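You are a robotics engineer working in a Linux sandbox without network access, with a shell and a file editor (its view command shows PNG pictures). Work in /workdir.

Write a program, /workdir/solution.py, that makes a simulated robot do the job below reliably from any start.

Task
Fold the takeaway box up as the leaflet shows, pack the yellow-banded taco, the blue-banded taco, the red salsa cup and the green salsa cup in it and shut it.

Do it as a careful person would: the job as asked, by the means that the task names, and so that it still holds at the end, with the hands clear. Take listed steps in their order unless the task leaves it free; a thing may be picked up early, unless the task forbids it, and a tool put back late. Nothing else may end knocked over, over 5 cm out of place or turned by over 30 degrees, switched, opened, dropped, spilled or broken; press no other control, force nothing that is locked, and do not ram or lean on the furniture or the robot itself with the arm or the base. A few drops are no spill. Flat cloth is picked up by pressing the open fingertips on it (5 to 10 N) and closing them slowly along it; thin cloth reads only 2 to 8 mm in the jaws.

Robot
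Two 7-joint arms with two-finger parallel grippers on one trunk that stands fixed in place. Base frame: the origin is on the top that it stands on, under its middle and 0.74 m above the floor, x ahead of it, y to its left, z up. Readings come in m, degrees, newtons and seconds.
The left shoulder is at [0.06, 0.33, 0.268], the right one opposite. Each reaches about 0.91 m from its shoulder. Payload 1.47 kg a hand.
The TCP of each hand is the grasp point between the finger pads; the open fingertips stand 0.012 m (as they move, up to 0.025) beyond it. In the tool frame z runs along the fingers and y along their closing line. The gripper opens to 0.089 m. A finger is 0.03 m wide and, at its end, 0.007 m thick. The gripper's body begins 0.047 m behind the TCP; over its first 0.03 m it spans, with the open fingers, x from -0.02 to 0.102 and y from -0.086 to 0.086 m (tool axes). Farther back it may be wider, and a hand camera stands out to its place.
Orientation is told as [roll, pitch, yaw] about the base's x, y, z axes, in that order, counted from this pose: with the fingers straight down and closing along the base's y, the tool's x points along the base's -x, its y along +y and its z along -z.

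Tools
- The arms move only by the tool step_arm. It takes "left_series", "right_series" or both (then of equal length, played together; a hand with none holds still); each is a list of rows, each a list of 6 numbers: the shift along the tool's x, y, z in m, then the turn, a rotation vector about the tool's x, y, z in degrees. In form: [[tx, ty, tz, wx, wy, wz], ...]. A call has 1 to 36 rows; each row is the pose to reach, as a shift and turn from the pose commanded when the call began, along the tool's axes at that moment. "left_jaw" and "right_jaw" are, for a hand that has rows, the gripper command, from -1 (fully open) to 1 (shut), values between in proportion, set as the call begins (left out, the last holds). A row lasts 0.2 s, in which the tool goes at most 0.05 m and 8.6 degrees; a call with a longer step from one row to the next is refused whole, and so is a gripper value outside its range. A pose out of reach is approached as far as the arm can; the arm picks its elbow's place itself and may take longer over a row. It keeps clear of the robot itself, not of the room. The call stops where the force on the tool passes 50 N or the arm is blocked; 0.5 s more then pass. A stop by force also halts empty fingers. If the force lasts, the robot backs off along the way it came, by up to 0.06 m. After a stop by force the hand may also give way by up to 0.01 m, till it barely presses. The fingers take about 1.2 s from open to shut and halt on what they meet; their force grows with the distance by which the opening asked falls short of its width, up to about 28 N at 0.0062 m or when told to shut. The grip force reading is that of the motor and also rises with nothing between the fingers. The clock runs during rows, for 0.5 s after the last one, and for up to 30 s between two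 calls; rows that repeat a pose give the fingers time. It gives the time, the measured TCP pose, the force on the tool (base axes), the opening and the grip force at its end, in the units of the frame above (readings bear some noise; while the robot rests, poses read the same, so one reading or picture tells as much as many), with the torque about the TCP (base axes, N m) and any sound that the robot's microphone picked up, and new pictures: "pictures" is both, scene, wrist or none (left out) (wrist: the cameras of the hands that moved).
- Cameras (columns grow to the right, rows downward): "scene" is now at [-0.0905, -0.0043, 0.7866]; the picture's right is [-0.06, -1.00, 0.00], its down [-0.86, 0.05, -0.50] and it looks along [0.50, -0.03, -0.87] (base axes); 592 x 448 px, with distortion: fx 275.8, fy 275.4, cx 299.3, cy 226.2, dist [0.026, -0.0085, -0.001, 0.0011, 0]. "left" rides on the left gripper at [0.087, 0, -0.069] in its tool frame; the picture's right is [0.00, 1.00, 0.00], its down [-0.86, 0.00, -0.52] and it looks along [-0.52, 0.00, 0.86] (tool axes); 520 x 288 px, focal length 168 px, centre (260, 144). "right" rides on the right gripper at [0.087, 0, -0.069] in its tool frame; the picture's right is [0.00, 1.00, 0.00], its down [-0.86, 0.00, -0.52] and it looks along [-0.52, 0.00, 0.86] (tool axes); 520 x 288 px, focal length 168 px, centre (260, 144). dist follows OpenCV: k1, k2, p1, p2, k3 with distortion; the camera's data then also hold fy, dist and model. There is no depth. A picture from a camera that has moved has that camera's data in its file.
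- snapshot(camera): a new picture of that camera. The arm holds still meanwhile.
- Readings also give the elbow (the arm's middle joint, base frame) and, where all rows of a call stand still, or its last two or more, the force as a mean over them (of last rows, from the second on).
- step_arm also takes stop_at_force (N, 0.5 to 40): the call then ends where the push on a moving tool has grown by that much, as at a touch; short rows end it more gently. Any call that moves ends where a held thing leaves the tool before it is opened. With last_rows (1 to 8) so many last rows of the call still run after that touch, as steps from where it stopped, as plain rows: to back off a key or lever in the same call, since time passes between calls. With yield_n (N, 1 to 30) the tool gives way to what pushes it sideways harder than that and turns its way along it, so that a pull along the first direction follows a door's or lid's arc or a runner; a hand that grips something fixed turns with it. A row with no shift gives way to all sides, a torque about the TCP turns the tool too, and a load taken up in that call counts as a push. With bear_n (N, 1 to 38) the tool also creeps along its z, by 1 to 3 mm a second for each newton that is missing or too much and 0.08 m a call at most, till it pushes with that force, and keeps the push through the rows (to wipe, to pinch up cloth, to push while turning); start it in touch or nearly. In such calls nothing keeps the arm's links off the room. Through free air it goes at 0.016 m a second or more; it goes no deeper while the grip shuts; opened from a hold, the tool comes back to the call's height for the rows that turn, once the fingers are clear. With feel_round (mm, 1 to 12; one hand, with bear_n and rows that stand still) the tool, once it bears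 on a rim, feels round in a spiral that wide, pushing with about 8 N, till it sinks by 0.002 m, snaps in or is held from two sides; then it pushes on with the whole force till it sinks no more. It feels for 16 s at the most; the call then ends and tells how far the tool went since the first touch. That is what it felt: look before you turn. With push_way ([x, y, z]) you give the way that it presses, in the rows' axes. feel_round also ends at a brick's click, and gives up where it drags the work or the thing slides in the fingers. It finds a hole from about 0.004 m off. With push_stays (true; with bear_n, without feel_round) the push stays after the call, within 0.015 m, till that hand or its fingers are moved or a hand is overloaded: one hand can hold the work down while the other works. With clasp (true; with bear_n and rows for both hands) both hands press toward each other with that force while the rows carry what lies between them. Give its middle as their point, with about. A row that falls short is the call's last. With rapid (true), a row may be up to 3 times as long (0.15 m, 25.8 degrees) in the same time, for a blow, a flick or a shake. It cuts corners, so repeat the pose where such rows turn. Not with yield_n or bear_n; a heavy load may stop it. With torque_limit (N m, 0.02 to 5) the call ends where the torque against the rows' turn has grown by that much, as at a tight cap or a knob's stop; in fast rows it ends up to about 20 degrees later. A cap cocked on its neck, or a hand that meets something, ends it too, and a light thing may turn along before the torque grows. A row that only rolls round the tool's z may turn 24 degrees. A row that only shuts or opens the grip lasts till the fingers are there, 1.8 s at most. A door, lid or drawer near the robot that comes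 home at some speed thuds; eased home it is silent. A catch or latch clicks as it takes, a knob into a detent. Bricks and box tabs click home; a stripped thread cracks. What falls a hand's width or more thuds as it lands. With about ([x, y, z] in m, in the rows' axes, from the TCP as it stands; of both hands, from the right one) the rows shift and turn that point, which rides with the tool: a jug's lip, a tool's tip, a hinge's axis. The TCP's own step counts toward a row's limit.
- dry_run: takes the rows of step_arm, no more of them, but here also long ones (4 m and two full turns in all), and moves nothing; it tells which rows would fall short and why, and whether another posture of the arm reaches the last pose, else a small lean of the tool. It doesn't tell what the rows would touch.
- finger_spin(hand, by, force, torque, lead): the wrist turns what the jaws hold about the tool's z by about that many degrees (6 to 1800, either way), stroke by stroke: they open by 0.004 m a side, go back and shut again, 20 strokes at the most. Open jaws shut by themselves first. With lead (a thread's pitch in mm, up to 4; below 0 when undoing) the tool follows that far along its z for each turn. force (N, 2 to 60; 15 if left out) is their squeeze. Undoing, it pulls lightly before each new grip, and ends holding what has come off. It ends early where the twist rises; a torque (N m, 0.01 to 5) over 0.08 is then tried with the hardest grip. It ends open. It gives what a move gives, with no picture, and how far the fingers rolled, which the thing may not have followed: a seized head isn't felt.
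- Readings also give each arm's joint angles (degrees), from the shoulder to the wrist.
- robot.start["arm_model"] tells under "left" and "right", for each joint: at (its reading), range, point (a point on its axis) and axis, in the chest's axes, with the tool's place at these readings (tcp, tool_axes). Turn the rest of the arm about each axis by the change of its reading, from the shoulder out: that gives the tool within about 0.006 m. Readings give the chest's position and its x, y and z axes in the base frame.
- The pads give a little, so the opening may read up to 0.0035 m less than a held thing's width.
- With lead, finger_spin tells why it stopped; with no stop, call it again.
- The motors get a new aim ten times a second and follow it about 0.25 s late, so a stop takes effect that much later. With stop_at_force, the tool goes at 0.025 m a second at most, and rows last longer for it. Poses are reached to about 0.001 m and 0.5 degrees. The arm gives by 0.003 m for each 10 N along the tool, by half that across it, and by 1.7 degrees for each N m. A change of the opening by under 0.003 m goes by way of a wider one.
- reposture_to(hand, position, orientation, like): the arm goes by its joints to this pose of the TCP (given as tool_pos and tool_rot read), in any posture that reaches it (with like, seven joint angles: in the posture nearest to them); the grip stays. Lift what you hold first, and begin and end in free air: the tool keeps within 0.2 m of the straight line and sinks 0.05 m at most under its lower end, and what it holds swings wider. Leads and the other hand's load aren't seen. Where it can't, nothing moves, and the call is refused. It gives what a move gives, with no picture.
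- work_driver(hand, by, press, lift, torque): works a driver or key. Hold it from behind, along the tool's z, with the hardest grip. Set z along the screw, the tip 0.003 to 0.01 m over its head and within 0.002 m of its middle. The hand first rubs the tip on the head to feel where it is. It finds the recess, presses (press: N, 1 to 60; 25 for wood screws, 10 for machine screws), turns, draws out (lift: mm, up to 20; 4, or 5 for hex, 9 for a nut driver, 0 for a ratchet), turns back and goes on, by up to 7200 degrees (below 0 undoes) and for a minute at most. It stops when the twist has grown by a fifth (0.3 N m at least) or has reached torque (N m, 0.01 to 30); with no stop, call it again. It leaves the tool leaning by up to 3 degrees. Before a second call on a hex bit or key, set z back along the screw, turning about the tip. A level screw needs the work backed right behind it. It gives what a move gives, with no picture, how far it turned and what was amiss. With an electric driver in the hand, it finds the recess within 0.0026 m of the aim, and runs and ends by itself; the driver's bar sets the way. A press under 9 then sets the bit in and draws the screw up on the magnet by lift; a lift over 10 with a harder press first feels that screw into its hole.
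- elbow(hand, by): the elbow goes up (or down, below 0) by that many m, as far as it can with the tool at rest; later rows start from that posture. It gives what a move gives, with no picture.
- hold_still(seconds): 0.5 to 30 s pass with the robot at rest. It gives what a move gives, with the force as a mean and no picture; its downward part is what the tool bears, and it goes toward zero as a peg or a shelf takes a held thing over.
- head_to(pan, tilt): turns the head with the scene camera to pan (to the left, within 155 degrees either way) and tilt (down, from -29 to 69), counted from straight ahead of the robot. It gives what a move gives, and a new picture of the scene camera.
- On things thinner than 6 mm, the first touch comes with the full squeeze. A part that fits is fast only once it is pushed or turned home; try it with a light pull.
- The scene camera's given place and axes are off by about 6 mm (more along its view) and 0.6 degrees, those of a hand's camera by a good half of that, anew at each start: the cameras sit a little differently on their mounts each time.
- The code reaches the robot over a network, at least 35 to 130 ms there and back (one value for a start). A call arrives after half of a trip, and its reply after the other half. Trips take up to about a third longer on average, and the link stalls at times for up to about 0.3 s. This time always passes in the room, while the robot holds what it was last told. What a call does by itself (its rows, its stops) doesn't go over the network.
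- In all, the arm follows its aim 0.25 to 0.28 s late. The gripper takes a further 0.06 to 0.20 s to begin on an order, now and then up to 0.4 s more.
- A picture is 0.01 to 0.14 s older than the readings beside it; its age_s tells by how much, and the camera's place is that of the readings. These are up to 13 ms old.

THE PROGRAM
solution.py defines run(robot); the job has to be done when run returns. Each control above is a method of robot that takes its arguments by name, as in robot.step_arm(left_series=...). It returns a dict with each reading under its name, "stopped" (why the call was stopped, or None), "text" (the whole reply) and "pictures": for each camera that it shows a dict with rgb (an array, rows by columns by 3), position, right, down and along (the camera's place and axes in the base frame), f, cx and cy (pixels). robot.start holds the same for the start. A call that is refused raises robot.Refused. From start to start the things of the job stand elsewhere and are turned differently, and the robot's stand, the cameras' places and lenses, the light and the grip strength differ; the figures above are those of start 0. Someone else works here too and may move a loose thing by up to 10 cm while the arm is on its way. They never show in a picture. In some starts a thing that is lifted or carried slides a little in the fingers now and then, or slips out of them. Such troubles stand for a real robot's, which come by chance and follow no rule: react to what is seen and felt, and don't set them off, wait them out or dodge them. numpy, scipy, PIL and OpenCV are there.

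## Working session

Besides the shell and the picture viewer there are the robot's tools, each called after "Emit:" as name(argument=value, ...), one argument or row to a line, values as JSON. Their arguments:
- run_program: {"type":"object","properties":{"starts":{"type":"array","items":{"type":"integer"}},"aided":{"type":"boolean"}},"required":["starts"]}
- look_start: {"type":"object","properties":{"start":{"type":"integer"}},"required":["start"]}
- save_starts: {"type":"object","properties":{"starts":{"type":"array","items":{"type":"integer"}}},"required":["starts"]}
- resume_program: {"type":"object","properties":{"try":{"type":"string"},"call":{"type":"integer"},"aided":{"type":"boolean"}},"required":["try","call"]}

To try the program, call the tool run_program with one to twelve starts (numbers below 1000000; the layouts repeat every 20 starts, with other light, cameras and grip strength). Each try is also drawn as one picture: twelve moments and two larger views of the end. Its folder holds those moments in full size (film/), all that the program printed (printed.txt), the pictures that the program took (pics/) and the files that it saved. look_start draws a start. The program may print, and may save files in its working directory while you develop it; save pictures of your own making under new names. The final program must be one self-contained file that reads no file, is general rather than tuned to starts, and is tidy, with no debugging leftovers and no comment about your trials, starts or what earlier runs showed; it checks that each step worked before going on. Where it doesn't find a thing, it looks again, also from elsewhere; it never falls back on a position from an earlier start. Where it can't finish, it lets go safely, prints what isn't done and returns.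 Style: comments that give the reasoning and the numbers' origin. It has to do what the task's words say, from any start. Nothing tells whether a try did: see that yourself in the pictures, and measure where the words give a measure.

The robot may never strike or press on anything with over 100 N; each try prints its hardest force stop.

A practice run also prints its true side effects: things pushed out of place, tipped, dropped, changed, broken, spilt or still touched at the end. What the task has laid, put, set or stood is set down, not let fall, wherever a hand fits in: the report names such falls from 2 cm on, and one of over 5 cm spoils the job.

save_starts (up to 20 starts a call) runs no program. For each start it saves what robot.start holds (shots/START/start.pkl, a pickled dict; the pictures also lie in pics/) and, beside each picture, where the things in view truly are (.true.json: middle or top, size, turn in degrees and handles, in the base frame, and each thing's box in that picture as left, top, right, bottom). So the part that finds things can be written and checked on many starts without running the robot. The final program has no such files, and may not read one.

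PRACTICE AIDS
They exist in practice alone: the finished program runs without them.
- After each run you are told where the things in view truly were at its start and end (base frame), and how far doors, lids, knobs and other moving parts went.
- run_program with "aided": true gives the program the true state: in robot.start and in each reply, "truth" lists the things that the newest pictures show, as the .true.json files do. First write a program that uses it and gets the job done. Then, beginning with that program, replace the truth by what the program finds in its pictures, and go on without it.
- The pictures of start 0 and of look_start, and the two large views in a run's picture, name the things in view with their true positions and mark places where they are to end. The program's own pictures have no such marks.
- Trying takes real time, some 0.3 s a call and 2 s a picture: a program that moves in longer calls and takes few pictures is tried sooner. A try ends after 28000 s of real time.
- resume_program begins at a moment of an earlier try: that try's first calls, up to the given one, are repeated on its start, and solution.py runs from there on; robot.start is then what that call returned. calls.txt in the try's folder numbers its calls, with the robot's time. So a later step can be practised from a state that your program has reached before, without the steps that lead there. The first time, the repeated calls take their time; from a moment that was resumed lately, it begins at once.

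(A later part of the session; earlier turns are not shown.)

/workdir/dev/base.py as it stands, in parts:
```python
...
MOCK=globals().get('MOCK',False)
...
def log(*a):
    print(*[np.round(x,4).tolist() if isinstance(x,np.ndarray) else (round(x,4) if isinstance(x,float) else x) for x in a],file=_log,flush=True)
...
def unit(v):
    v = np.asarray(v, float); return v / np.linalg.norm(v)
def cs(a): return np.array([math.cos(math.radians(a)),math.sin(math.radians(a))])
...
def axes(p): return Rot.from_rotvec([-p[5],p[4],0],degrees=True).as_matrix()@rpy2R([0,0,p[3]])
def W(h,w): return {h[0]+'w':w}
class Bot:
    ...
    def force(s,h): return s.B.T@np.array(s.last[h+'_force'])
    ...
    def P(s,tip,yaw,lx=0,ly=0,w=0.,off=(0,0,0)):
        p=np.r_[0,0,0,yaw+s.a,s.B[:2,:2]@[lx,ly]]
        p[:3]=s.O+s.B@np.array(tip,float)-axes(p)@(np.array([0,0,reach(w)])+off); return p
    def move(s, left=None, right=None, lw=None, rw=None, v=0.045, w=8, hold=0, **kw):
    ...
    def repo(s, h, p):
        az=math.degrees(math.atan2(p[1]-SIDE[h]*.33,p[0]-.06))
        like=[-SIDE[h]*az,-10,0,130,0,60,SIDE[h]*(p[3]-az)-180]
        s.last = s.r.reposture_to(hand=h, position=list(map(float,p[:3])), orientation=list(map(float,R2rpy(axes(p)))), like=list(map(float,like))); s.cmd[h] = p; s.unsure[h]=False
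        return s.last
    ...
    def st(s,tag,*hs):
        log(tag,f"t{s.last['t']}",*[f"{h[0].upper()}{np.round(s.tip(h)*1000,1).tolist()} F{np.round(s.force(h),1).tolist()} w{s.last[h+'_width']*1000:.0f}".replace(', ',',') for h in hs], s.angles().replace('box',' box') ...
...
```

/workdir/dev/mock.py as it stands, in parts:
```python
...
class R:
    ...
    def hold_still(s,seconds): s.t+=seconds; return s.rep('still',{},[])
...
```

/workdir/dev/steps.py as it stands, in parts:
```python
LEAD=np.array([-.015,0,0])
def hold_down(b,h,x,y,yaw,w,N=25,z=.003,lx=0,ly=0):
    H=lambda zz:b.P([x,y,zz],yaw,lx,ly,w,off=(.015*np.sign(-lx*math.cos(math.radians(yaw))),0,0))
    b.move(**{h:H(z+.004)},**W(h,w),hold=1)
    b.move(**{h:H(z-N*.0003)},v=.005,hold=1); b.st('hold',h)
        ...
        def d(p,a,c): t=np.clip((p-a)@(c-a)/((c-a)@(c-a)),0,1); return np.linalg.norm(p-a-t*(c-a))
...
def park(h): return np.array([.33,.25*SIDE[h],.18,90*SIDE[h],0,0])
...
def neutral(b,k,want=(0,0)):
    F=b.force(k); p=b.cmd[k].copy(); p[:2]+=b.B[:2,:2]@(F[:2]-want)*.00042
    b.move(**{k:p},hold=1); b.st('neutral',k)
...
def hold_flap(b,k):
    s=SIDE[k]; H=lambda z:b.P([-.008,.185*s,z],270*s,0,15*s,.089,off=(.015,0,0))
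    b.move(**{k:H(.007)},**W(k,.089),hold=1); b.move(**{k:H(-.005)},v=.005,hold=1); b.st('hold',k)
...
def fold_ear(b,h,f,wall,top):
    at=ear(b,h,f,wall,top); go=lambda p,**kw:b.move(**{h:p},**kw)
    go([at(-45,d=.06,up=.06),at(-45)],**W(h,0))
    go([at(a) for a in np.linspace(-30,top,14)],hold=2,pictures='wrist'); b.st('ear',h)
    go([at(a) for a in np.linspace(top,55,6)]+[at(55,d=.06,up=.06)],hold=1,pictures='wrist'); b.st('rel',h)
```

Emit:
resume_program(
  try="019_start9",
  call=25,
  aided=true,
)

```text
start 9: the program ran to its end; ended at 90 s after 18 calls; force stops 0; side effects: order box right inner is still touched; picture: runs/025_start9/film.png
truly, at the start (base frame, m): takeaway box middle [0.252, 0.03, 0.002], turned 53.0 degrees; yellow-banded taco middle [0.269, -0.341, 0.014], turned 116.0 degrees; takeaway box inside top [0.248, 0.032, 0.003], turned 53.0 degrees; blue-banded taco middle [0.076, -0.187, 0.014], turned 151.0 degrees; red salsa cup middle [0.239, 0.415, 0.015], turned 137.0 degrees; green salsa cup middle [0.327, 0.348, 0.015], turned 154.0 degrees; takeaway box front wall middle [0.326, -0.026, 0.002], turned to 0.0 degrees (shut 90.0, open 0.0); takeaway box right front ear middle [0.399, 0.074, 0.002], turned to -0.0 degrees (shut 90.0, open 0.0); takeaway box right inner wall middle [0.367, 0.183, 0.002], turned to 0.0 degrees (shut 90.0, open 0.0); takeaway box left front ear middle [0.251, -0.124, 0.002], turned to -0.0 degrees (shut 90.0, open 0.0); takeaway box right wall top middle [0.348, 0.158, 0.002], turned to 0.0 degrees (shut 90.0, open 0.0); takeaway box right outer wall middle [0.328, 0.132, 0.002], turned to 0.0 degrees (shut 90.0, open 0.0); takeaway box right back ear middle [0.252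, 0.184, 0.002], turned to 0.0 degrees (shut 90.0, open 0.0); takeaway box right lid wing middle [0.168, 0.228, 0.002], turned to 0.0 degrees (shut 90.0, open 0.0); takeaway box left outer wall middle [0.175, -0.072, 0.002], turned to 0.0 degrees (shut 90.0, open 0.0); takeaway box left wall top middle [0.156, -0.098, 0.002], turned to 0.0 degrees (shut 90.0, open 0.0)
truly, at the end (base frame, m): takeaway box middle [0.372, 0.0, 0.002], turned 90.0 degrees; yellow-banded taco middle [0.269, -0.341, 0.014], turned 116.0 degrees; takeaway box inside top [0.368, 0.0, 0.003], turned 90.0 degrees; blue-banded taco middle [0.076, -0.187, 0.014], turned 151.0 degrees; red salsa cup middle [0.239, 0.415, 0.015], turned 137.0 degrees; green salsa cup middle [0.327, 0.348, 0.015], turned 154.0 degrees; takeaway box right wall top middle [0.371, 0.16, 0.001], turned to -0.5 degrees (shut 90.0, open 0.0); takeaway box right inner wall middle [0.371, 0.192, 0.001], turned to 0.6 degrees (shut 90.0, open 0.0); takeaway box right outer wall middle [0.371, 0.128, 0.002], turned to -0.0 degrees (shut 90.0, open 0.0); takeaway box right front ear middle [0.45, 0.123, 0.026], turned to -17.3 degrees (shut 90.0, open 0.0); takeaway box right back ear middle [0.28, 0.123, 0.002], turned to 0.0 degrees (shut 90.0, open 0.0); takeaway box left back ear middle [0.282, -0.124, 0.002], turned to 0.1 degrees (shut 90.0, open 0.0); takeaway box left wall top middle [0.374, -0.16, 0.002], turned to -0.0 degrees (shut 90.0, open 0.0); takeaway box left inner wall middle [0.374, -0.192, 0.002], turned to -0.0 degrees (shut 90.0, open 0.0); takeaway box left lid wing middle [0.187, -0.11, 0.002], turned to 1.1 degrees (shut 90.0, open 0.0); takeaway box left outer wall middle [0.373, -0.127, 0.002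], turned to 0.1 degrees (shut 90.0, open 0.0)
truly, parts that move: takeaway box front wall turns from 90 (shut) to 0 (open) degrees: 0 at the start, 0 to 89.3 on the way, 76.2 at the end; takeaway box right front ear turns from 90 (shut) to 0 (open) degrees: -0 at the start, -17.3 to -0 on the way, -17.3 at the end; takeaway box right inner wall turns from 90 (shut) to 0 (open) degrees: 0 at the start, 0 to 0.6 on the way, 0.6 at the end; takeaway box left front ear turns from 90 (shut) to 0 (open) degrees: -0 at the start, -17.3 to -0 on the way, -17.3 at the end; takeaway box right wall top turns from 90 (shut) to 0 (open) degrees: 0 at the start, -0.5 to 0 on the way, -0.5 at the end; takeaway box right outer wall turns from 90 (shut) to 0 (open) degrees: 0 at the start, 0 to 0.1 on the way, -0 at the end; takeaway box right back ear turns from 90 (shut) to 0 (open) degrees: 0 at the start, 0 to 0.1 on the way, 0 at the end; takeaway box right lid wing turns from 90 (shut) to 0 (open) degrees: 0 at the start, 0 to 0 on the way, 0 at the end
```

```bash
cd /workdir; cat $(ls -d runs/* | tail -1)/log.txt
```

```text
hold t59.3 L[-18.9,-10.6,5.8] F[-6.6,4.8,25.1] w90 
neutral t60.3 L[-18.8,-10.4,5.8] F[-0.2,1.2,20.5] w90 
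hover t62.0 R[-197.3,-115.4,9.3] F[-0.1,-0.1,0.8] w89 
down t63.2 R[-200.1,-115.5,4.4] F[-0.6,-0.3,1.3] w89 
push t64.8 L[-18.3,-10.3,5.8] F[1.2,1.3,19.4] w90 R[-189.1,-116.3,3.7] F[-10.9,-0.6,5.8] w89 
stroke1 t67.4 L[-17.8,-10.1,5.9] F[1.1,0.3,19.5] w90 R[-156.8,-116.0,102.1] F[0.1,0.9,-0.8] w89 FW=76 FE-=-17 LW-=1 box=[(0.374,0.0,0.002,90.0,0)]
rel t69.2 R[-200.5,-116.8,7.9] F[0.6,-0.3,0.0] w89 FW=76 FE-=-17 LW-=1 box=[(0.374,0.0,0.002,90.0,0)]
stroke2 t71.8 L[-17.9,-10.1,5.9] F[1.4,0.6,19.3] w90 R[-149.7,-117.2,92.7] F[-0.7,-0.3,0.2] w89 FW=76 FE-=-17 LW-=1 box=[(0.374,0.0,0.002,90.0,0)]
stroke2 t73.9 L[-17.9,-10.1,5.9] F[1.2,0.8,18.9] w90 R[-44.6,-116.8,151.6] F[-0.3,1.1,0.2] w89 FW=76 FE-=-17 FE+=-17 box=[(0.374,0.0,0.002,90.0,0)]
rel t75.7 R[-169.5,-116.5,72.7] F[0.2,0.8,0.0] w89 FW=76 FE-=-17 LW-=1 box=[(0.374,0.0,0.002,90.0,0)]
hold t82.1 L[-5.6,172.1,6.1] F[-5.6,2.2,26.1] w90 
over t87.0 L[-5.5,172.1,6.1] F[-6.4,1.7,26.0] w90 R[100.7,-116.4,89.1] F[0.3,0.7,1.0] w89 FW=76 FE-=-17 FE+=-17 box=[(0.372,0.0,0.002,90.0,0)]
rel t89.9 L[-5.4,172.0,6.1] F[-5.4,2.1,26.7] w90 R[-96.3,-167.4,142.1] F[-0.2,-0.8,0.6] w89 LW-=1 FE+=-17 IW+=1 box=[(0.372,0.0,0.002,90.0,0)]
```

```bash
cd /workdir; cat > dev/e1.py <<'E'
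def run(robot):
    b=Bot(robot); b.O=np.array([.372,0,0]); b.a=0
    if MOCK: b.repo('left',park('left')); b.repo('right',b.P([.065,-.035,.15],-90))
    b.move(right=b.P([-.1,-.15,.15],-200))
    h='right'; s=-1; k='left'; go=lambda p,**kw:b.move(**{h:p},**kw)
    Y=.116*s
    Qo=lambda l:(lambda x,z:b.P([x,Y,z],270*s,l,0,w=.089,off=(0,-s*.0445,0)))
    Qn=lambda l:(lambda x,z:b.P([x,.114*s,z],180*s,l,-s*6,off=-LEAD))
    Qw=lambda l:(lambda x,z:b.P([x,Y,z],270*s,l,-s*6,off=(0,s*.0045,0)))
    b.move(**{k:b.P([-.02,.01*s,.1],-180*s,14,w=.089),h:Qo(-5)(-.245,.06)},**W(k,.089),**W(h,.089))
    hold_down(b,k,-.008,.01*s,-180*s,.089,N=36,lx=14); neutral(b,k,(3,0))
    for tag,Q,w,r0,pre,step,z0 in [('open-5',Qo(-5),.089,.170,.005,1,0),('open-3',Qo(-3),.089,.170,.009,1,0),('open-10',Qo(-10),.089,.170,.006,1,0),('wide',Qw(0),0,.170,.006,1,0),
            ('nar',Qn(0),0,.1667,.003,1,0),('nar',Qn(0),0,.1667,.005,1,0),('nar',Qn(0),0,.1667,.005,4,0),('nar',Qn(0),0,.1667,.005,1,.0015),('nar+5',Qn(5),0,.1667,.005,1,0)]:
        def edge(a,pre):
            c,sn=cs(a); r=r0-pre; return (-.064-r*c-.0015*sn,z0+.0015+r*sn-.0015*c)
        log('---',tag,pre,step,z0)
        go(Q(-.245,.03),**W(h,w),hold=3); go(Q(-.245,.004),hold=2); b.unsure[h]=True; go(Q(-.243,z0),v=.003,hold=1)
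        go(Q(*edge(0,pre)),v=.004,hold=2); b.st('push',h)
        go([Q(*edge(a,pre)) for a in range(step,5,step)],hold=2); b.st('4',h)
        go([Q(*edge(a,pre)) for a in (7,10,13)],hold=2,pictures='wrist'); b.st('13',h)
        go(Q(-.245,.04))
E
cat dev/base.py dev/steps.py dev/e1.py > solution.py; python dev/mock.py 9 solution.py
```

```text
9 calls 70 time 107 run/jl=5 run/table=-8 neutral/table=-8 neutral/jl=7
```

Emit:
resume_program(
  try="019_start9",
  call=25,
  aided=true,
)

```text
start 9: the program ran to its end; ended at 152 s after 68 calls; force stops 0; side effects: order box is still touched; picture: runs/026_start9/film.png
truly, at the start (base frame, m): takeaway box middle [0.252, 0.03, 0.002], turned 53.0 degrees; yellow-banded taco middle [0.269, -0.341, 0.014], turned 116.0 degrees; takeaway box inside top [0.248, 0.032, 0.003], turned 53.0 degrees; blue-banded taco middle [0.076, -0.187, 0.014], turned 151.0 degrees; red salsa cup middle [0.239, 0.415, 0.015], turned 137.0 degrees; green salsa cup middle [0.327, 0.348, 0.015], turned 154.0 degrees; takeaway box front wall middle [0.326, -0.026, 0.002], turned to 0.0 degrees (shut 90.0, open 0.0); takeaway box right front ear middle [0.399, 0.074, 0.002], turned to -0.0 degrees (shut 90.0, open 0.0); takeaway box right inner wall middle [0.367, 0.183, 0.002], turned to 0.0 degrees (shut 90.0, open 0.0); takeaway box left front ear middle [0.251, -0.124, 0.002], turned to -0.0 degrees (shut 90.0, open 0.0); takeaway box right wall top middle [0.348, 0.158, 0.002], turned to 0.0 degrees (shut 90.0, open 0.0); takeaway box right outer wall middle [0.328, 0.132, 0.002], turned to 0.0 degrees (shut 90.0, open 0.0); takeaway box right back ear middle [0.252, 0.184, 0.002], turned to 0.0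 degrees (shut 90.0, open 0.0); takeaway box right lid wing middle [0.168, 0.228, 0.002], turned to 0.0 degrees (shut 90.0, open 0.0); takeaway box left outer wall middle [0.175, -0.072, 0.002], turned to 0.0 degrees (shut 90.0, open 0.0); takeaway box left wall top middle [0.156, -0.098, 0.002], turned to 0.0 degrees (shut 90.0, open 0.0)
truly, at the end (base frame, m): takeaway box middle [0.377, -0.001, 0.002], turned 92.0 degrees; yellow-banded taco middle [0.269, -0.341, 0.014], turned 116.0 degrees; takeaway box inside top [0.373, -0.002, 0.003], turned 92.0 degrees; blue-banded taco middle [0.076, -0.187, 0.014], turned 151.0 degrees; red salsa cup middle [0.239, 0.415, 0.015], turned 137.0 degrees; green salsa cup middle [0.327, 0.348, 0.015], turned 154.0 degrees; takeaway box back wall middle [0.284, -0.005, 0.002], turned to -0.0 degrees (shut 90.0, open 0.0); takeaway box front wall middle [0.448, 0.001, 0.029], turned to 76.0 degrees (shut 90.0, open 0.0); takeaway box left lid wing middle [0.195, -0.116, 0.002], turned to -0.0 degrees (shut 90.0, open 0.0); takeaway box tuck flap middle [0.105, -0.011, 0.002], turned to 0.1 degrees (shut 90.0, open 0.0); takeaway box left outer wall middle [0.382, -0.129, 0.002], turned to 0.1 degrees (shut 90.0, open 0.0); takeaway box right outer wall middle [0.373, 0.126, 0.002], turned to 0.2 degrees (shut 90.0, open 0.0); takeaway box lid middle [0.193, -0.008, 0.002], turned to 0.1 degrees (shut 90.0, open 0.0); takeaway box right back ear middle [0.281, 0.119, 0.002], turned to 0.1 degrees (shut 90.0, open 0.0); takeaway box left front ear middle [0.46, -0.121, 0.026], turned to -17.2 degrees (shut 90.0, open 0.0); takeaway box left wall top middle [0.383, -0.161, 0.002], turned to -0.0 degrees (shut 90.0, open 0.0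)
truly, parts that move: takeaway box front wall turns from 90 (shut) to 0 (open) degrees: 0 at the start, 0 to 89.3 on the way, 76 at the end; takeaway box right front ear turns from 90 (shut) to 0 (open) degrees: -0 at the start, -17.3 to -0 on the way, -17.3 at the end; takeaway box right inner wall turns from 90 (shut) to 0 (open) degrees: 0 at the start, 0 to 0 on the way, 0 at the end; takeaway box left front ear turns from 90 (shut) to 0 (open) degrees: -0 at the start, -17.3 to -0 on the way, -17.2 at the end; takeaway box right wall top turns from 90 (shut) to 0 (open) degrees: 0 at the start, 0 to 0 on the way, 0 at the end; takeaway box right outer wall turns from 90 (shut) to 0 (open) degrees: 0 at the start, 0 to 0.3 on the way, 0.2 at the end; takeaway box right back ear turns from 90 (shut) to 0 (open) degrees: 0 at the start, 0 to 0.1 on the way, 0.1 at the end; takeaway box right lid wing turns from 90 (shut) to 0 (open) degrees: 0 at the start, 0 to 0 on the way, 0 at the end
```

```bash
cd /workdir; cat $(ls -d runs/* | tail -1)/log.txt | sed 's/FW=76//; s/FE.=-17//g'
```

```text
hold t59.4 L[-19.1,-10.5,5.7] F[-7.4,5.9,27.8] w89 
neutral t60.4 L[-19.1,-10.3,5.7] F[-1.2,2.1,23.0] w89 
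--- open-5 0.005 1 0
push t66.7 R[-187.5,-114.2,3.2] F[-13.7,-2.0,12.9] w89 
4 t68.5 R[-185.4,-116.9,12.9] F[-5.1,-1.4,-0.7] w89 
13 t70.1 R[-181.9,-116.7,39.1] F[-6.2,-1.9,1.1] w89 BW=7   LW-=2 L=6 box=[(0.376,-0.001,0.002,91.0,0)]
--- open-3 0.009 1 0
push t76.4 R[-184.5,-116.9,2.2] F[-11.7,-0.6,3.8] w89 
4 t78.2 R[-182.7,-118.8,11.3] F[-6.5,-2.1,-0.6] w89 
13 t79.8 R[-178.9,-118.6,36.6] F[-7.1,-3.4,1.3] w89 BW=6   LW-=2 L=7 box=[(0.378,-0.001,0.002,92.0,0)]
--- open-10 0.006 1 0
push t86.7 R[-186.5,-114.7,8.4] F[-6.3,-1.8,11.2] w90 
4 t88.5 R[-184.7,-116.6,18.6] F[-0.5,0.2,0.7] w88 
13 t90.1 R[-180.7,-115.7,44.6] F[-0.4,0.4,-0.5] w88   LW-=1 box=[(0.378,-0.001,0.002,92.0,0)]
--- wide 0.006 1 0
push t96.6 R[-234.9,-115.0,1.7] F[-11.5,-1.1,8.3] w0 
4 t98.4 R[-233.9,-117.1,9.9] F[-6.5,-0.3,0.4] w0 
13 t100.0 R[-230.3,-117.6,35.7] F[-5.9,-1.6,0.3] w0 BW=7   LW-=3 L=6 box=[(0.378,-0.001,0.002,92.0,0)]
--- nar 0.003 1 0
push t108.5 R[-243.6,-113.8,0.4] F[-4.1,1.0,7.1] w0 
4 t110.3 R[-242.3,-114.3,10.1] F[-0.7,-0.1,0.1] w0 
13 t111.9 R[-238.6,-114.2,36.4] F[-0.2,-0.2,-0.6] w0   LW-=1 box=[(0.378,-0.001,0.002,92.0,0)]
--- nar 0.005 1 0
push t118.6 R[-242.1,-114.0,0.4] F[-4.7,0.8,4.0] w0 
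4 t120.3 R[-240.7,-115.7,9.2] F[-2.4,0.1,-0.2] w0 
13 t121.9 R[-237.1,-114.2,35.7] F[-0.7,0.5,-0.1] w0   LW-=1 box=[(0.377,-0.001,0.002,92.0,0)]
--- nar 0.005 4 0
push t128.5 R[-240.9,-115.7,0.3] F[-6.8,-0.1,4.6] w0 
4 t129.7 R[-240.3,-117.3,10.3] F[-2.6,-2.4,0.3] w0 
13 t131.2 R[-236.8,-115.9,36.8] F[0.4,0.6,-0.2] w0   LW-=1 box=[(0.377,-0.001,0.002,92.0,0)]
--- nar 0.005 1 0.0015
push t137.8 R[-241.6,-112.6,3.1] F[-2.2,-0.7,4.1] w0 
4 t139.6 R[-240.8,-112.6,13.3] F[-1.1,0.5,-0.2] w0 
13 t141.1 R[-237.6,-113.0,38.5] F[-0.4,0.7,-0.7] w0   box=[(0.377,-0.001,0.002,92.0,0)]
--- nar+5 0.005 1 0
push t147.7 R[-242.4,-113.6,1.9] F[-7.4,-0.3,7.2] w0 
4 t149.4 R[-240.1,-114.6,11.7] F[-0.6,-0.3,0.2] w0 
13 t151.0 R[-236.1,-114.0,36.1] F[-1.0,-0.6,0.3] w0   box=[(0.377,-0.001,0.002,92.0,0)]
```

```bash
cd /workdir; cat > dev/e1.py <<'E'
def run(robot):
    b=Bot(robot); b.O=np.array([.372,0,0]); b.a=0
    if MOCK: b.repo('left',park('left')); b.repo('right',b.P([.065,-.035,.15],-90))
    b.move(right=b.P([-.1,-.15,.15],-200))
    h='right'; s=-1; k='left'; go=lambda p,**kw:b.move(**{h:p},**kw)
    Y=.116*s; r0=.170
    Q=lambda x,z,dy=0:b.P([x,Y+dy*s,z],270*s,-4,0,w=.089,off=(0,-s*.0445,0))
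    b.move(**{k:b.P([-.02,.01*s,.1],-180*s,14,w=.089),h:Q(-.245,.06)},**W(k,.089),**W(h,.089))
    hold_down(b,k,-.008,.01*s,-180*s,.089,N=36,lx=14); neutral(b,k,(3,0))
    def edge(a,pre,below=0):
        c,sn=cs(a); r=r0-pre; return np.array((-.064-r*c-.0015*sn,.0015+r*sn-.0015*c-below))
    def way(v): return list(map(float,axes(b.cmd[h]).T@b.B@unit(v)))
    def rel(d):
        p=b.cmd[h].copy(); p[:3]+=b.B@[d[0],0,d[1]]; return p
    go(Q(-.243,.004),hold=1); b.st('hover',h)
    go(b.cmd[h],hold=5,bear_n=2); b.st('down',k,h)
    b.unsure[h]=False
    go(b.cmd[h],hold=9,bear_n=7,push_way=way([1,0,0])); b.st('push',k,h)
    b.unsure[h]=False
    go([rel(edge(a,0)-edge(0,0)) for a in (1,2,3,5,7,10,13,16,19,22,25,28,31,34,37,40)],bear_n=6,push_way=way([1,0,0]),pictures='wrist'); b.st('s1',k,h)
    go([Q(-.225,.09),Q(-.245,.05),Q(-.245,.003)],v=.03,hold=1,pictures='both'); b.st('rel',h)
    st=lambda a:Q(*edge(a,np.interp(a,[10,40,80],[.004,.003,.001]),np.interp(a,[0,8,80],[0,.02,.02])))
    go([st(a) for a in np.arange(8,41,4)],hold=1,pictures='both'); b.st('stroke2',k,h)
    go([st(a) for a in np.arange(47,83,7)],hold=1,pictures='both'); b.st('stroke2',k,h)
    go([Q(*edge(a,-.002,.02)) for a in range(75,29,-11)],hold=1,pictures='both'); b.st('rel',h)
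    b.move(**{k:[b.P([-.02,.01*s,.1],-180*s,14,w=.089),b.P([0,-.19*s,.1],-270*s,0,-15*s,w=.089)]})
    hold_flap(b,k)
    def face(a,r=.148):
        c,sn=cs(a); return (-.064-r*c-.0015*sn,.0015+r*sn-.0015*c)
    go([Q(*edge(a,.001,.02)) for a in range(35,90,6)]+[Q(*face(a)) for a in range(92,147,6)],hold=2,pictures='both'); b.st('over',k,h)
    go([Q(*face(a)) for a in range(135,74,-12)]+[Q(-.14,.14),Q(-.14,.14,.05)],hold=2,pictures='both'); b.st('rel',k,h)
E
cat dev/base.py dev/steps.py dev/e1.py > solution.py; python dev/mock.py 9 solution.py
```

```text
9 calls 20 time 48 run/jl=6 run/table=-8 neutral/table=-8 neutral/jl=8
```

Emit:
resume_program(
  try="019_start9",
  call=25,
  aided=true,
)

```text
start 9: the program ran to its end; ended at 93 s after 18 calls; force stops 0; side effects: order box right inner is still touched; picture: runs/027_start9/film.png
truly, at the start (base frame, m): takeaway box middle [0.252, 0.03, 0.002], turned 53.0 degrees; yellow-banded taco middle [0.269, -0.341, 0.014], turned 116.0 degrees; takeaway box inside top [0.248, 0.032, 0.003], turned 53.0 degrees; blue-banded taco middle [0.076, -0.187, 0.014], turned 151.0 degrees; red salsa cup middle [0.239, 0.415, 0.015], turned 137.0 degrees; green salsa cup middle [0.327, 0.348, 0.015], turned 154.0 degrees; takeaway box front wall middle [0.326, -0.026, 0.002], turned to 0.0 degrees (shut 90.0, open 0.0); takeaway box right front ear middle [0.399, 0.074, 0.002], turned to -0.0 degrees (shut 90.0, open 0.0); takeaway box right inner wall middle [0.367, 0.183, 0.002], turned to 0.0 degrees (shut 90.0, open 0.0); takeaway box left front ear middle [0.251, -0.124, 0.002], turned to -0.0 degrees (shut 90.0, open 0.0); takeaway box right wall top middle [0.348, 0.158, 0.002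], turned to 0.0 degrees (shut 90.0, open 0.0); takeaway box right outer wall middle [0.328, 0.132, 0.002], turned to 0.0 degrees (shut 90.0, open 0.0); takeaway box right back ear middle [0.252, 0.184, 0.002], turned to 0.0 degrees (shut 90.0, open 0.0); takeaway box right lid wing middle [0.168, 0.228, 0.002], turned to 0.0 degrees (shut 90.0, open 0.0); takeaway box left outer wall middle [0.175, -0.072, 0.002], turned to 0.0 degrees (shut 90.0, open 0.0); takeaway box left wall top middle [0.156, -0.098, 0.002], turned to 0.0 degrees (shut 90.0, open 0.0)
truly, at the end (base frame, m): takeaway box middle [0.371, 0.0, 0.002], turned 90.0 degrees; yellow-banded taco middle [0.269, -0.341, 0.014], turned 116.0 degrees; takeaway box inside top [0.367, 0.0, 0.003], turned 90.0 degrees; blue-banded taco middle [0.076, -0.187, 0.014], turned 151.0 degrees; red salsa cup middle [0.239, 0.415, 0.015], turned 137.0 degrees; green salsa cup middle [0.327, 0.348, 0.015], turned 154.0 degrees; takeaway box right wall top middle [0.371, 0.16, 0.001], turned to -0.5 degrees (shut 90.0, open 0.0); takeaway box right inner wall middle [0.371, 0.192, 0.001], turned to 0.6 degrees (shut 90.0, open 0.0); takeaway box right outer wall middle [0.371, 0.128, 0.002], turned to -0.0 degrees (shut 90.0, open 0.0); takeaway box right front ear middle [0.45, 0.123, 0.026], turned to -17.3 degrees (shut 90.0, open 0.0); takeaway box right back ear middle [0.279, 0.123, 0.002], turned to 0.1 degrees (shut 90.0, open 0.0); takeaway box left back ear middle [0.28, -0.124, 0.002], turned to 0.2 degrees (shut 90.0, open 0.0); takeaway box left wall top middle [0.372, -0.16, 0.002], turned to -0.0 degrees (shut 90.0, open 0.0); takeaway box left inner wall middle [0.372, -0.191, 0.002], turned to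 -0.0 degrees (shut 90.0, open 0.0); takeaway box left outer wall middle [0.372, -0.127, 0.002], turned to 0.1 degrees (shut 90.0, open 0.0); takeaway box left lid wing middle [0.186, -0.109, 0.002], turned to 0.8 degrees (shut 90.0, open 0.0)
truly, parts that move: takeaway box front wall turns from 90 (shut) to 0 (open) degrees: 0 at the start, 0 to 89.3 on the way, 76.1 at the end; takeaway box right front ear turns from 90 (shut) to 0 (open) degrees: -0 at the start, -17.3 to -0 on the way, -17.3 at the end; takeaway box right inner wall turns from 90 (shut) to 0 (open) degrees: 0 at the start, 0 to 0.6 on the way, 0.6 at the end; takeaway box left front ear turns from 90 (shut) to 0 (open) degrees: -0 at the start, -17.3 to -0 on the way, -17.3 at the end; takeaway box right wall top turns from 90 (shut) to 0 (open) degrees: 0 at the start, -0.5 to 0 on the way, -0.5 at the end; takeaway box right outer wall turns from 90 (shut) to 0 (open) degrees: 0 at the start, 0 to 0.1 on the way, -0 at the end; takeaway box right back ear turns from 90 (shut) to 0 (open) degrees: 0 at the start, 0 to 0.1 on the way, 0.1 at the end; takeaway box right lid wing turns from 90 (shut) to 0 (open) degrees: 0 at the start, 0 to 0 on the way, 0 at the end
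```

```bash
cd /workdir; cat $(ls -d runs/* | tail -1)/log.txt | sed 's/FW=76//; s/FE.=-17//g'
```

```text
hold t59.5 L[-18.1,-10.4,5.9] F[-6.4,5.6,26.0] w90 
neutral t60.5 L[-18.1,-10.3,5.9] F[-1.2,2.2,23.1] w90 
hover t62.1 R[-195.3,-115.3,7.6] F[0.0,-0.5,-0.2] w89 
down t63.9 L[-18.1,-10.1,5.9] F[-1.0,2.8,23.1] w90 R[-195.3,-115.3,3.8] F[0.4,0.1,1.3] w89 
push t66.5 L[-17.7,-10.0,5.9] F[-0.2,1.6,22.9] w90 R[-189.1,-115.6,3.2] F[-7.0,-2.2,4.3] w89 
s1 t70.2 L[-17.6,-10.0,5.9] F[0.8,1.5,21.8] w90 R[-138.5,-115.7,113.3] F[-1.0,0.1,0.0] w89   LW-=1  box=[(0.374,-0.001,0.002,90.0,0)]
rel t72.5 R[-199.0,-116.7,6.7] F[-0.3,0.5,0.1] w89   LW-=1 box=[(0.374,-0.001,0.002,90.0,0)]
stroke2 t75.3 L[-17.5,-10.1,6.0] F[1.4,1.0,21.4] w90 R[-148.5,-116.1,91.6] F[-0.4,0.6,-0.2] w89   LW-=1 box=[(0.374,-0.001,0.002,90.0,0)]
stroke2 t77.3 L[-17.5,-10.1,6.0] F[-0.7,1.6,21.6] w90 R[-44.1,-115.9,152.6] F[0.3,-0.1,-0.6] w89    box=[(0.374,-0.001,0.002,90.0,0)]
rel t79.1 R[-166.3,-116.9,74.1] F[-0.2,0.5,-0.7] w89   LW-=1 box=[(0.374,-0.001,0.002,90.0,0)]
hold t85.5 L[-4.9,171.6,6.2] F[-8.1,2.7,29.3] w89 
over t90.5 L[-4.8,171.6,6.2] F[-5.9,2.1,29.3] w89 R[102.8,-115.4,89.6] F[-0.3,-0.1,-0.9] w89    IW+=1 box=[(0.371,0.0,0.002,90.0,0)]
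rel t93.3 L[-4.5,171.6,6.2] F[-7.6,2.1,30.3] w90 R[-95.1,-165.8,143.3] F[-0.6,0.5,0.1] w89 LW-=1  IW+=1 box=[(0.371,0.0,0.002,90.0,0)]
```

```bash
cd /workdir; python - <<'E'
s=open('dev/e1.py').read()
i=s.index("    go(Q(-.243,.004)"); j=s.index("    st=lambda")
s=s[:i]+'''    n=[.94,-.34*s,0]
    for N in (9,12,15):
        go(Q(-.243,.004),hold=1); b.st('hover',h)
        go(b.cmd[h],hold=5,bear_n=3); b.st('down',k,h)
        b.unsure[h]=False
        go(b.cmd[h],hold=9,bear_n=N+2,push_way=way(n)); b.st('push',k,h)
        b.unsure[h]=False
        go([rel(edge(a,0)-edge(0,0)) for a in (1,2,3,5,7,10,13)],bear_n=N,push_way=way(n),pictures='wrist'); b.st('s1',k,h)
        ok=b.force(h)[0]<-3
        if ok:
            b.unsure[h]=False
            go([rel(edge(a,0)-edge(13,0)) for a in range(16,41,3)],bear_n=N-2,push_way=way([.94,-.34*s,-.3]),pictures='wrist'); b.st('s1',k,h)
        go([Q(-.225,.09),Q(-.245,.05),Q(-.245,.003)],v=.03,hold=1,pictures='both'); b.st('rel',h)
        if ok: break
'''+s[j:]
open('dev/e1.py','w').write(s)
E
cat dev/base.py dev/steps.py dev/e1.py > solution.py; python dev/mock.py 9 solution.py
```

```text
9 calls 30 time 65 run/jl=6 run/table=-8 neutral/table=-8 neutral/jl=8
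```

Emit:
resume_program(
  try="019_start9",
  call=25,
  aided=true,
)

```text
start 9: the program ran to its end; ended at 94 s after 19 calls; force stops 0; side effects: order box right inner is still touched; picture: runs/028_start9/film.png
truly, at the start (base frame, m): takeaway box middle [0.252, 0.03, 0.002], turned 53.0 degrees; yellow-banded taco middle [0.269, -0.341, 0.014], turned 116.0 degrees; takeaway box inside top [0.248, 0.032, 0.003], turned 53.0 degrees; blue-banded taco middle [0.076, -0.187, 0.014], turned 151.0 degrees; red salsa cup middle [0.239, 0.415, 0.015], turned 137.0 degrees; green salsa cup middle [0.327, 0.348, 0.015], turned 154.0 degrees; takeaway box front wall middle [0.326, -0.026, 0.002], turned to 0.0 degrees (shut 90.0, open 0.0); takeaway box right front ear middle [0.399, 0.074, 0.002], turned to -0.0 degrees (shut 90.0, open 0.0); takeaway box right inner wall middle [0.367, 0.183, 0.002], turned to 0.0 degrees (shut 90.0, open 0.0); takeaway box left front ear middle [0.251, -0.124, 0.002], turned to -0.0 degrees (shut 90.0, open 0.0); takeaway box right wall top middle [0.348, 0.158, 0.002], turned to 0.0 degrees (shut 90.0, open 0.0); takeaway box right outer wall middle [0.328, 0.132, 0.002], turned to 0.0 degrees (shut 90.0, open 0.0); takeaway box right back ear middle [0.252, 0.184, 0.002], turned to 0.0 degrees (shut 90.0, open 0.0); takeaway box right lid wing middle [0.168, 0.228, 0.002], turned to 0.0 degrees (shut 90.0, open 0.0); takeaway box left outer wall middle [0.175, -0.072, 0.002], turned to 0.0 degrees (shut 90.0, open 0.0); takeaway box left wall top middle [0.156, -0.098, 0.002], turned to 0.0 degrees (shut 90.0, open 0.0)
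truly, at the end (base frame, m): takeaway box middle [0.375, 0.0, 0.002], turned 91.0 degrees; yellow-banded taco middle [0.269, -0.341, 0.014], turned 116.0 degrees; takeaway box inside top [0.371, 0.0, 0.003], turned 91.0 degrees; blue-banded taco middle [0.076, -0.187, 0.014], turned 151.0 degrees; red salsa cup middle [0.239, 0.415, 0.015], turned 137.0 degrees; green salsa cup middle [0.327, 0.348, 0.015], turned 154.0 degrees; takeaway box right wall top middle [0.371, 0.16, 0.001], turned to -0.7 degrees (shut 90.0, open 0.0); takeaway box right inner wall middle [0.37, 0.192, 0.001], turned to 0.8 degrees (shut 90.0, open 0.0); takeaway box right outer wall middle [0.372, 0.128, 0.002], turned to -0.0 degrees (shut 90.0, open 0.0); takeaway box left lid wing middle [0.267, -0.111, 0.111], turned to 1.5 degrees (shut 90.0, open 0.0); takeaway box right back ear middle [0.292, 0.122, 0.024], turned to 0.1 degrees (shut 90.0, open 0.0); takeaway box right front ear middle [0.451, 0.125, 0.026], turned to -17.3 degrees (shut 90.0, open 0.0); takeaway box left back ear middle [0.298, -0.125, 0.024], turned to 0.1 degrees (shut 90.0, open 0.0); takeaway box right lid wing middle [0.26, 0.106, 0.111], turned to 0.1 degrees (shut 90.0, open 0.0); takeaway box lid middle [0.264, -0.003, 0.109], turned to 23.3 degrees (shut 90.0, open 0.0); takeaway box tuck flap middle [0.244, -0.003, 0.195], turned to -0.2 degrees (shut 90.0, open 0.0)
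truly, parts that move: takeaway box front wall turns from 90 (shut) to 0 (open) degrees: 0 at the start, 0 to 89.3 on the way, 76 at the end; takeaway box right front ear turns from 90 (shut) to 0 (open) degrees: -0 at the start, -17.3 to -0 on the way, -17.3 at the end; takeaway box right inner wall turns from 90 (shut) to 0 (open) degrees: 0 at the start, 0 to 0.8 on the way, 0.8 at the end; takeaway box left front ear turns from 90 (shut) to 0 (open) degrees: -0 at the start, -17.3 to -0 on the way, -17.3 at the end; takeaway box right wall top turns from 90 (shut) to 0 (open) degrees: 0 at the start, -0.7 to 0 on the way, -0.7 at the end; takeaway box right outer wall turns from 90 (shut) to 0 (open) degrees: 0 at the start, 0 to 0.3 on the way, -0 at the end; takeaway box right back ear turns from 90 (shut) to 0 (open) degrees: 0 at the start, 0 to 0.1 on the way, 0.1 at the end; takeaway box right lid wing turns from 90 (shut) to 0 (open) degrees: 0 at the start, 0 to 0.1 on the way, 0.1 at the end
```

```bash
cd /workdir; cat $(ls -d runs/* | tail -1)/log.txt | sed 's/FW=76//; s/FE.=-17//g'
```

```text
hold t59.4 L[-19.0,-10.4,5.8] F[-8.7,7.4,26.7] w90 
neutral t60.4 L[-19.0,-10.0,5.8] F[0.1,0.7,21.7] w89 
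hover t61.9 R[-195.2,-114.8,8.1] F[0.8,0.0,-0.3] w89 
down t63.7 L[-18.9,-9.9,6.0] F[0.3,2.7,20.8] w90 R[-195.0,-114.8,3.1] F[-1.2,-0.7,5.4] w89 
push t66.3 L[-18.9,-9.9,6.0] F[0.7,1.6,20.5] w90 R[-190.4,-112.2,2.4] F[-12.5,-2.1,12.7] w89 
s1 t68.3 L[-18.2,-9.9,5.7] F[1.1,1.6,20.9] w90 R[-185.5,-114.0,39.0] F[-4.5,-2.3,0.6] w89 BW=8   LW-=2 L=6 box=[(0.374,-0.001,0.002,90.0,0)]
s1 t70.7 L[-18.2,-9.9,5.7] F[1.7,1.2,21.3] w90 R[-149.2,-112.5,111.8] F[-0.3,0.6,0.7] w89 BW=3   LW-=1 box=[(0.374,-0.001,0.002,90.0,0)]
rel t73.0 R[-199.1,-116.6,5.8] F[0.4,0.9,-0.2] w89 BW=3   LW-=1 box=[(0.374,-0.001,0.002,90.0,0)]
stroke2 t75.6 L[-16.4,-9.2,5.6] F[4.8,0.9,18.0] w90 R[-150.6,-118.3,90.5] F[-6.6,-6.0,3.3] w89 BW=16   LW-=4 L=28 box=[(0.377,0.0,0.002,91.0,0)]
stroke2 t77.6 L[-16.4,-9.2,5.5] F[4.8,2.3,18.6] w90 R[-44.6,-115.4,151.8] F[-0.9,1.0,2.1] w89 BW=46   LW-=4 L=49 box=[(0.377,0.0,0.002,91.0,0)]
rel t79.4 R[-165.9,-117.8,73.8] F[-0.4,0.1,-0.5] w89 BW=17   LW-=1 L=20 box=[(0.377,0.0,0.002,91.0,0)]
hold t85.8 L[-5.3,171.5,6.2] F[-6.4,1.6,28.5] w89 
over t90.8 L[-4.7,171.4,6.2] F[-7.1,2.4,26.2] w89 R[103.3,-115.9,88.4] F[0.1,-0.7,0.9] w89   LW-=3 L=46 IW+=1 WT+=-1 box=[(0.375,0.0,0.002,91.0,0)]
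rel t93.6 L[-4.5,171.4,6.2] F[-5.7,1.9,27.2] w89 R[-95.4,-166.1,142.9] F[0.0,0.9,-0.7] w89 LW-=2 L=23  IW+=1 WT+=-1 box=[(0.375,0.0,0.002,91.0,0)]
```

```bash
cd /workdir; python - <<'E'
s=open('dev/e1.py').read()
i=s.index("    n=[.94"); j=s.index("    b.move(**{k:[b.P([-.02")
s=s[:i]+'''    for N,a0,a1,dn in ((8,0,34,.15),(4,4,44,.35)):
        go(Q(-.241,.004),hold=1); b.st('hover',h)
        go(b.cmd[h],hold=4,bear_n=2); b.st('down',k,h)
        b.unsure[h]=False
        go([b.cmd[h]]*12+[rel(edge(a0+a,0)-edge(a0,0)) for a in [1,2,3]+list(np.linspace(5,a1-a0,14))],hold=2,bear_n=N,push_way=way([.94,-.34*s,-dn]),pictures='both'); b.st('s1',k,h)
        if a0: break
        b.st('after',h); b.last=robot.hold_still(seconds=1); b.st('after',h)
        go([Q(-.225,.09),Q(-.245,.05),Q(-.245,.003)],v=.03,hold=1,pictures='both'); b.st('rel',h)
    b.unsure[h]=False
    go([rel(edge(a,0)-edge(44,0)) for a in range(50,87,6)],hold=1,pictures='both'); b.st('s2',k,h)
    go([Q(*edge(a,-.002,.02)) for a in range(75,29,-11)],hold=1,pictures='both'); b.st('rel',h)
'''+s[j:]
s=s.replace("[Q(*edge(a,.001,.02)) for a in range(35,90,6)]","[Q(*edge(a,0,.02)) for a in range(35,90,6)]").replace('range(92,147,6)','range(92,153,6)')
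open('dev/e1.py','w').write(s)
E
cat dev/base.py dev/steps.py dev/e1.py > solution.py; python dev/mock.py 9 solution.py
```

```text
9 calls 22 time 56 run/jl=6 run/table=-8 neutral/table=-8 neutral/jl=8
```

Emit:
resume_program(
  try="019_start9",
  call=25,
  aided=true,
)

```text
start 9: the program ran to its end; ended at 103 s after 20 calls; force stops 0; side effects: order box right inner is still touched; picture: runs/029_start9/film.png
truly, at the start (base frame, m): takeaway box middle [0.252, 0.03, 0.002], turned 53.0 degrees; yellow-banded taco middle [0.269, -0.341, 0.014], turned 116.0 degrees; takeaway box inside top [0.248, 0.032, 0.003], turned 53.0 degrees; blue-banded taco middle [0.076, -0.187, 0.014], turned 151.0 degrees; red salsa cup middle [0.239, 0.415, 0.015], turned 137.0 degrees; green salsa cup middle [0.327, 0.348, 0.015], turned 154.0 degrees; takeaway box front wall middle [0.326, -0.026, 0.002], turned to 0.0 degrees (shut 90.0, open 0.0); takeaway box right front ear middle [0.399, 0.074, 0.002], turned to -0.0 degrees (shut 90.0, open 0.0); takeaway box right inner wall middle [0.367, 0.183, 0.002], turned to 0.0 degrees (shut 90.0, open 0.0); takeaway box left front ear middle [0.251, -0.124, 0.002], turned to -0.0 degrees (shut 90.0, open 0.0); takeaway box right wall top middle [0.348, 0.158, 0.002], turned to 0.0 degrees (shut 90.0, open 0.0); takeaway box right outer wall middle [0.328, 0.132, 0.002], turned to 0.0 degrees (shut 90.0, open 0.0); takeaway box right back ear middle [0.252, 0.184, 0.002], turned to 0.0 degrees (shut 90.0, open 0.0); takeaway box right lid wing middle [0.168, 0.228, 0.002], turned to 0.0 degrees (shut 90.0, open 0.0); takeaway box left outer wall middle [0.175, -0.072, 0.002], turned to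 0.0 degrees (shut 90.0, open 0.0); takeaway box left wall top middle [0.156, -0.098, 0.002], turned to 0.0 degrees (shut 90.0, open 0.0)
truly, at the end (base frame, m): takeaway box middle [0.373, -0.001, 0.002], turned 90.0 degrees; yellow-banded taco middle [0.269, -0.341, 0.014], turned 116.0 degrees; takeaway box inside top [0.369, -0.001, 0.003], turned 90.0 degrees; blue-banded taco middle [0.076, -0.187, 0.014], turned 151.0 degrees; red salsa cup middle [0.239, 0.415, 0.015], turned 137.0 degrees; green salsa cup middle [0.327, 0.348, 0.015], turned 154.0 degrees; takeaway box right wall top middle [0.372, 0.159, 0.001], turned to -0.5 degrees (shut 90.0, open 0.0); takeaway box right inner wall middle [0.371, 0.191, 0.001], turned to 0.6 degrees (shut 90.0, open 0.0); takeaway box right outer wall middle [0.372, 0.127, 0.002], turned to -0.0 degrees (shut 90.0, open 0.0); takeaway box right front ear middle [0.451, 0.122, 0.026], turned to -17.3 degrees (shut 90.0, open 0.0); takeaway box right back ear middle [0.28, 0.122, 0.002], turned to 0.1 degrees (shut 90.0, open 0.0); takeaway box left back ear middle [0.282, -0.125, 0.002], turned to 0.1 degrees (shut 90.0, open 0.0); takeaway box left lid wing middle [0.188, -0.111, 0.004], turned to 1.1 degrees (shut 90.0, open 0.0); takeaway box left wall top middle [0.374, -0.161, 0.002], turned to -0.0 degrees (shut 90.0, open 0.0); takeaway box left inner wall middle [0.375, -0.192, 0.002], turned to -0.0 degrees (shut 90.0, open 0.0); takeaway box left outer wall middle [0.374, -0.128, 0.002], turned to 0.1 degrees (shut 90.0, open 0.0)
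truly, parts that move: takeaway box front wall turns from 90 (shut) to 0 (open) degrees: 0 at the start, 0 to 89.3 on the way, 76 at the end; takeaway box right front ear turns from 90 (shut) to 0 (open) degrees: -0 at the start, -17.3 to -0 on the way, -17.3 at the end; takeaway box right inner wall turns from 90 (shut) to 0 (open) degrees: 0 at the start, 0 to 0.6 on the way, 0.6 at the end; takeaway box left front ear turns from 90 (shut) to 0 (open) degrees: -0 at the start, -17.3 to -0 on the way, -17.3 at the end; takeaway box right wall top turns from 90 (shut) to 0 (open) degrees: 0 at the start, -0.5 to 0 on the way, -0.5 at the end; takeaway box right outer wall turns from 90 (shut) to 0 (open) degrees: 0 at the start, 0 to 0.2 on the way, -0 at the end; takeaway box right back ear turns from 90 (shut) to 0 (open) degrees: 0 at the start, 0 to 0.1 on the way, 0.1 at the end; takeaway box right lid wing turns from 90 (shut) to 0 (open) degrees: 0 at the start, 0 to 0 on the way, 0 at the end
```

```bash
cd /workdir; cat $(ls -d runs/* | tail -1)/log.txt | sed 's/FW=76//; s/FE.=-17//g'
```

```text
hold t59.4 L[-18.4,-10.6,5.8] F[-7.6,6.3,28.2] w89 
neutral t60.4 L[-18.4,-10.4,5.8] F[-1.0,2.1,23.3] w89 
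hover t62.0 R[-193.8,-115.0,7.9] F[0.0,0.7,0.8] w89 
down t63.6 L[-18.2,-9.9,5.9] F[1.8,1.3,22.4] w89 R[-193.7,-115.0,4.4] F[0.1,-0.9,0.1] w89 
s1 t70.3 L[-17.7,-10.0,5.9] F[1.7,1.2,21.0] w89 R[-152.3,-110.3,97.6] F[0.8,0.5,0.1] w89 BW=2   LW-=1 box=[(0.374,-0.001,0.002,90.0,0)]
after t70.3 R[-152.3,-110.3,97.6] F[0.8,0.5,0.1] w89 BW=2   LW-=1 box=[(0.374,-0.001,0.002,90.0,0)]
after t72.0 R[-152.4,-110.3,97.7] F[0.4,-0.2,-1.0] w89 
rel t74.3 R[-199.7,-116.2,5.7] F[-0.8,0.7,0.1] w89 BW=2   LW-=1 box=[(0.374,-0.001,0.002,90.0,0)]
hover t75.3 R[-195.4,-116.1,7.1] F[-0.2,0.6,-0.7] w89 
down t76.8 L[-17.7,-10.0,5.9] F[1.8,2.4,21.2] w89 R[-195.0,-116.0,3.6] F[-0.7,0.0,1.3] w89 
s1 t83.6 L[-17.8,-10.0,5.9] F[1.5,1.5,22.2] w89 R[-130.3,-109.4,103.9] F[0.4,-0.1,-0.2] w89 BW=1   LW-=1  box=[(0.374,-0.001,0.002,90.0,0)]
s2 t86.3 L[-17.8,-10.0,5.9] F[1.8,1.1,21.9] w89 R[-19.1,-109.8,156.4] F[0.1,0.6,-0.3] w89 BW=1    box=[(0.374,-0.001,0.002,90.0,0)]
rel t88.3 R[-166.3,-117.3,72.7] F[0.1,-0.4,-0.1] w89 BW=1   LW-=1 box=[(0.374,-0.001,0.002,90.0,0)]
hold t94.8 L[-4.9,171.3,6.0] F[-7.9,2.6,29.5] w89 
over t100.0 L[-4.6,171.3,6.0] F[-7.6,2.7,28.8] w89 R[111.0,-116.8,74.8] F[-0.3,-0.3,-0.4] w89    box=[(0.373,-0.001,0.002,90.0,0)]
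rel t102.9 L[-4.5,171.3,5.9] F[-7.6,1.2,27.8] w89 R[-96.5,-166.3,142.6] F[-0.4,0.4,0.2] w89 LW-=1  IW+=1 box=[(0.373,-0.001,0.002,90.0,0)]
```

```bash
cd /workdir; tail -2 runs/028_start9/calls.txt; cat > dev/e1.py <<'E'
def run(robot):
    b=Bot(robot); b.O=np.array([.375,0,0]); b.a=1
    if MOCK: b.repo('left',b.P([-.008,.185,0],270,0,15,.089)); b.repo('right',b.P([-.1,-.166,.14],-270,w=.089))
    b.unsure['left']=False; b.cmd['left']=b.P([-.008,.185,-.005],270,0,15,.089,off=(.015,0,0))
    b.move(right=b.P([-.1,-.2,.12],-270,18,-25),rw=0,pictures='both'); b.st('start')
    fold_ear(b,'right',-1,62,150)
    b.move(right=b.P([0,-.2,.12],-270,0,-10),pictures='both'); b.st('look')
    fold_ear(b,'right',1,76,165)
    b.move(right=b.P([0,-.2,.12],-270,0,-10),pictures='both'); b.st('look')
    b.move(left=b.P([-.1,.2,.12],270,18,25),lw=0)
    hold_flap(b,'right')
    fold_ear(b,'left',-1,62,150)
    b.move(left=b.P([0,.2,.12],270,0,10),pictures='both'); b.st('look')
    fold_ear(b,'left',1,70,165)
    b.move(left=b.P([0,.2,.15],270,0,10),right=b.P([0,-.2,.15],-270,0,-10),pictures='both'); b.st('look')
E
cat dev/base.py dev/steps.py dev/e1.py > solution.py; python dev/mock.py 9 solution.py
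```

```text
43 90.8 s step_arm
44 93.6 s step_arm
9 calls 22 time 48
```

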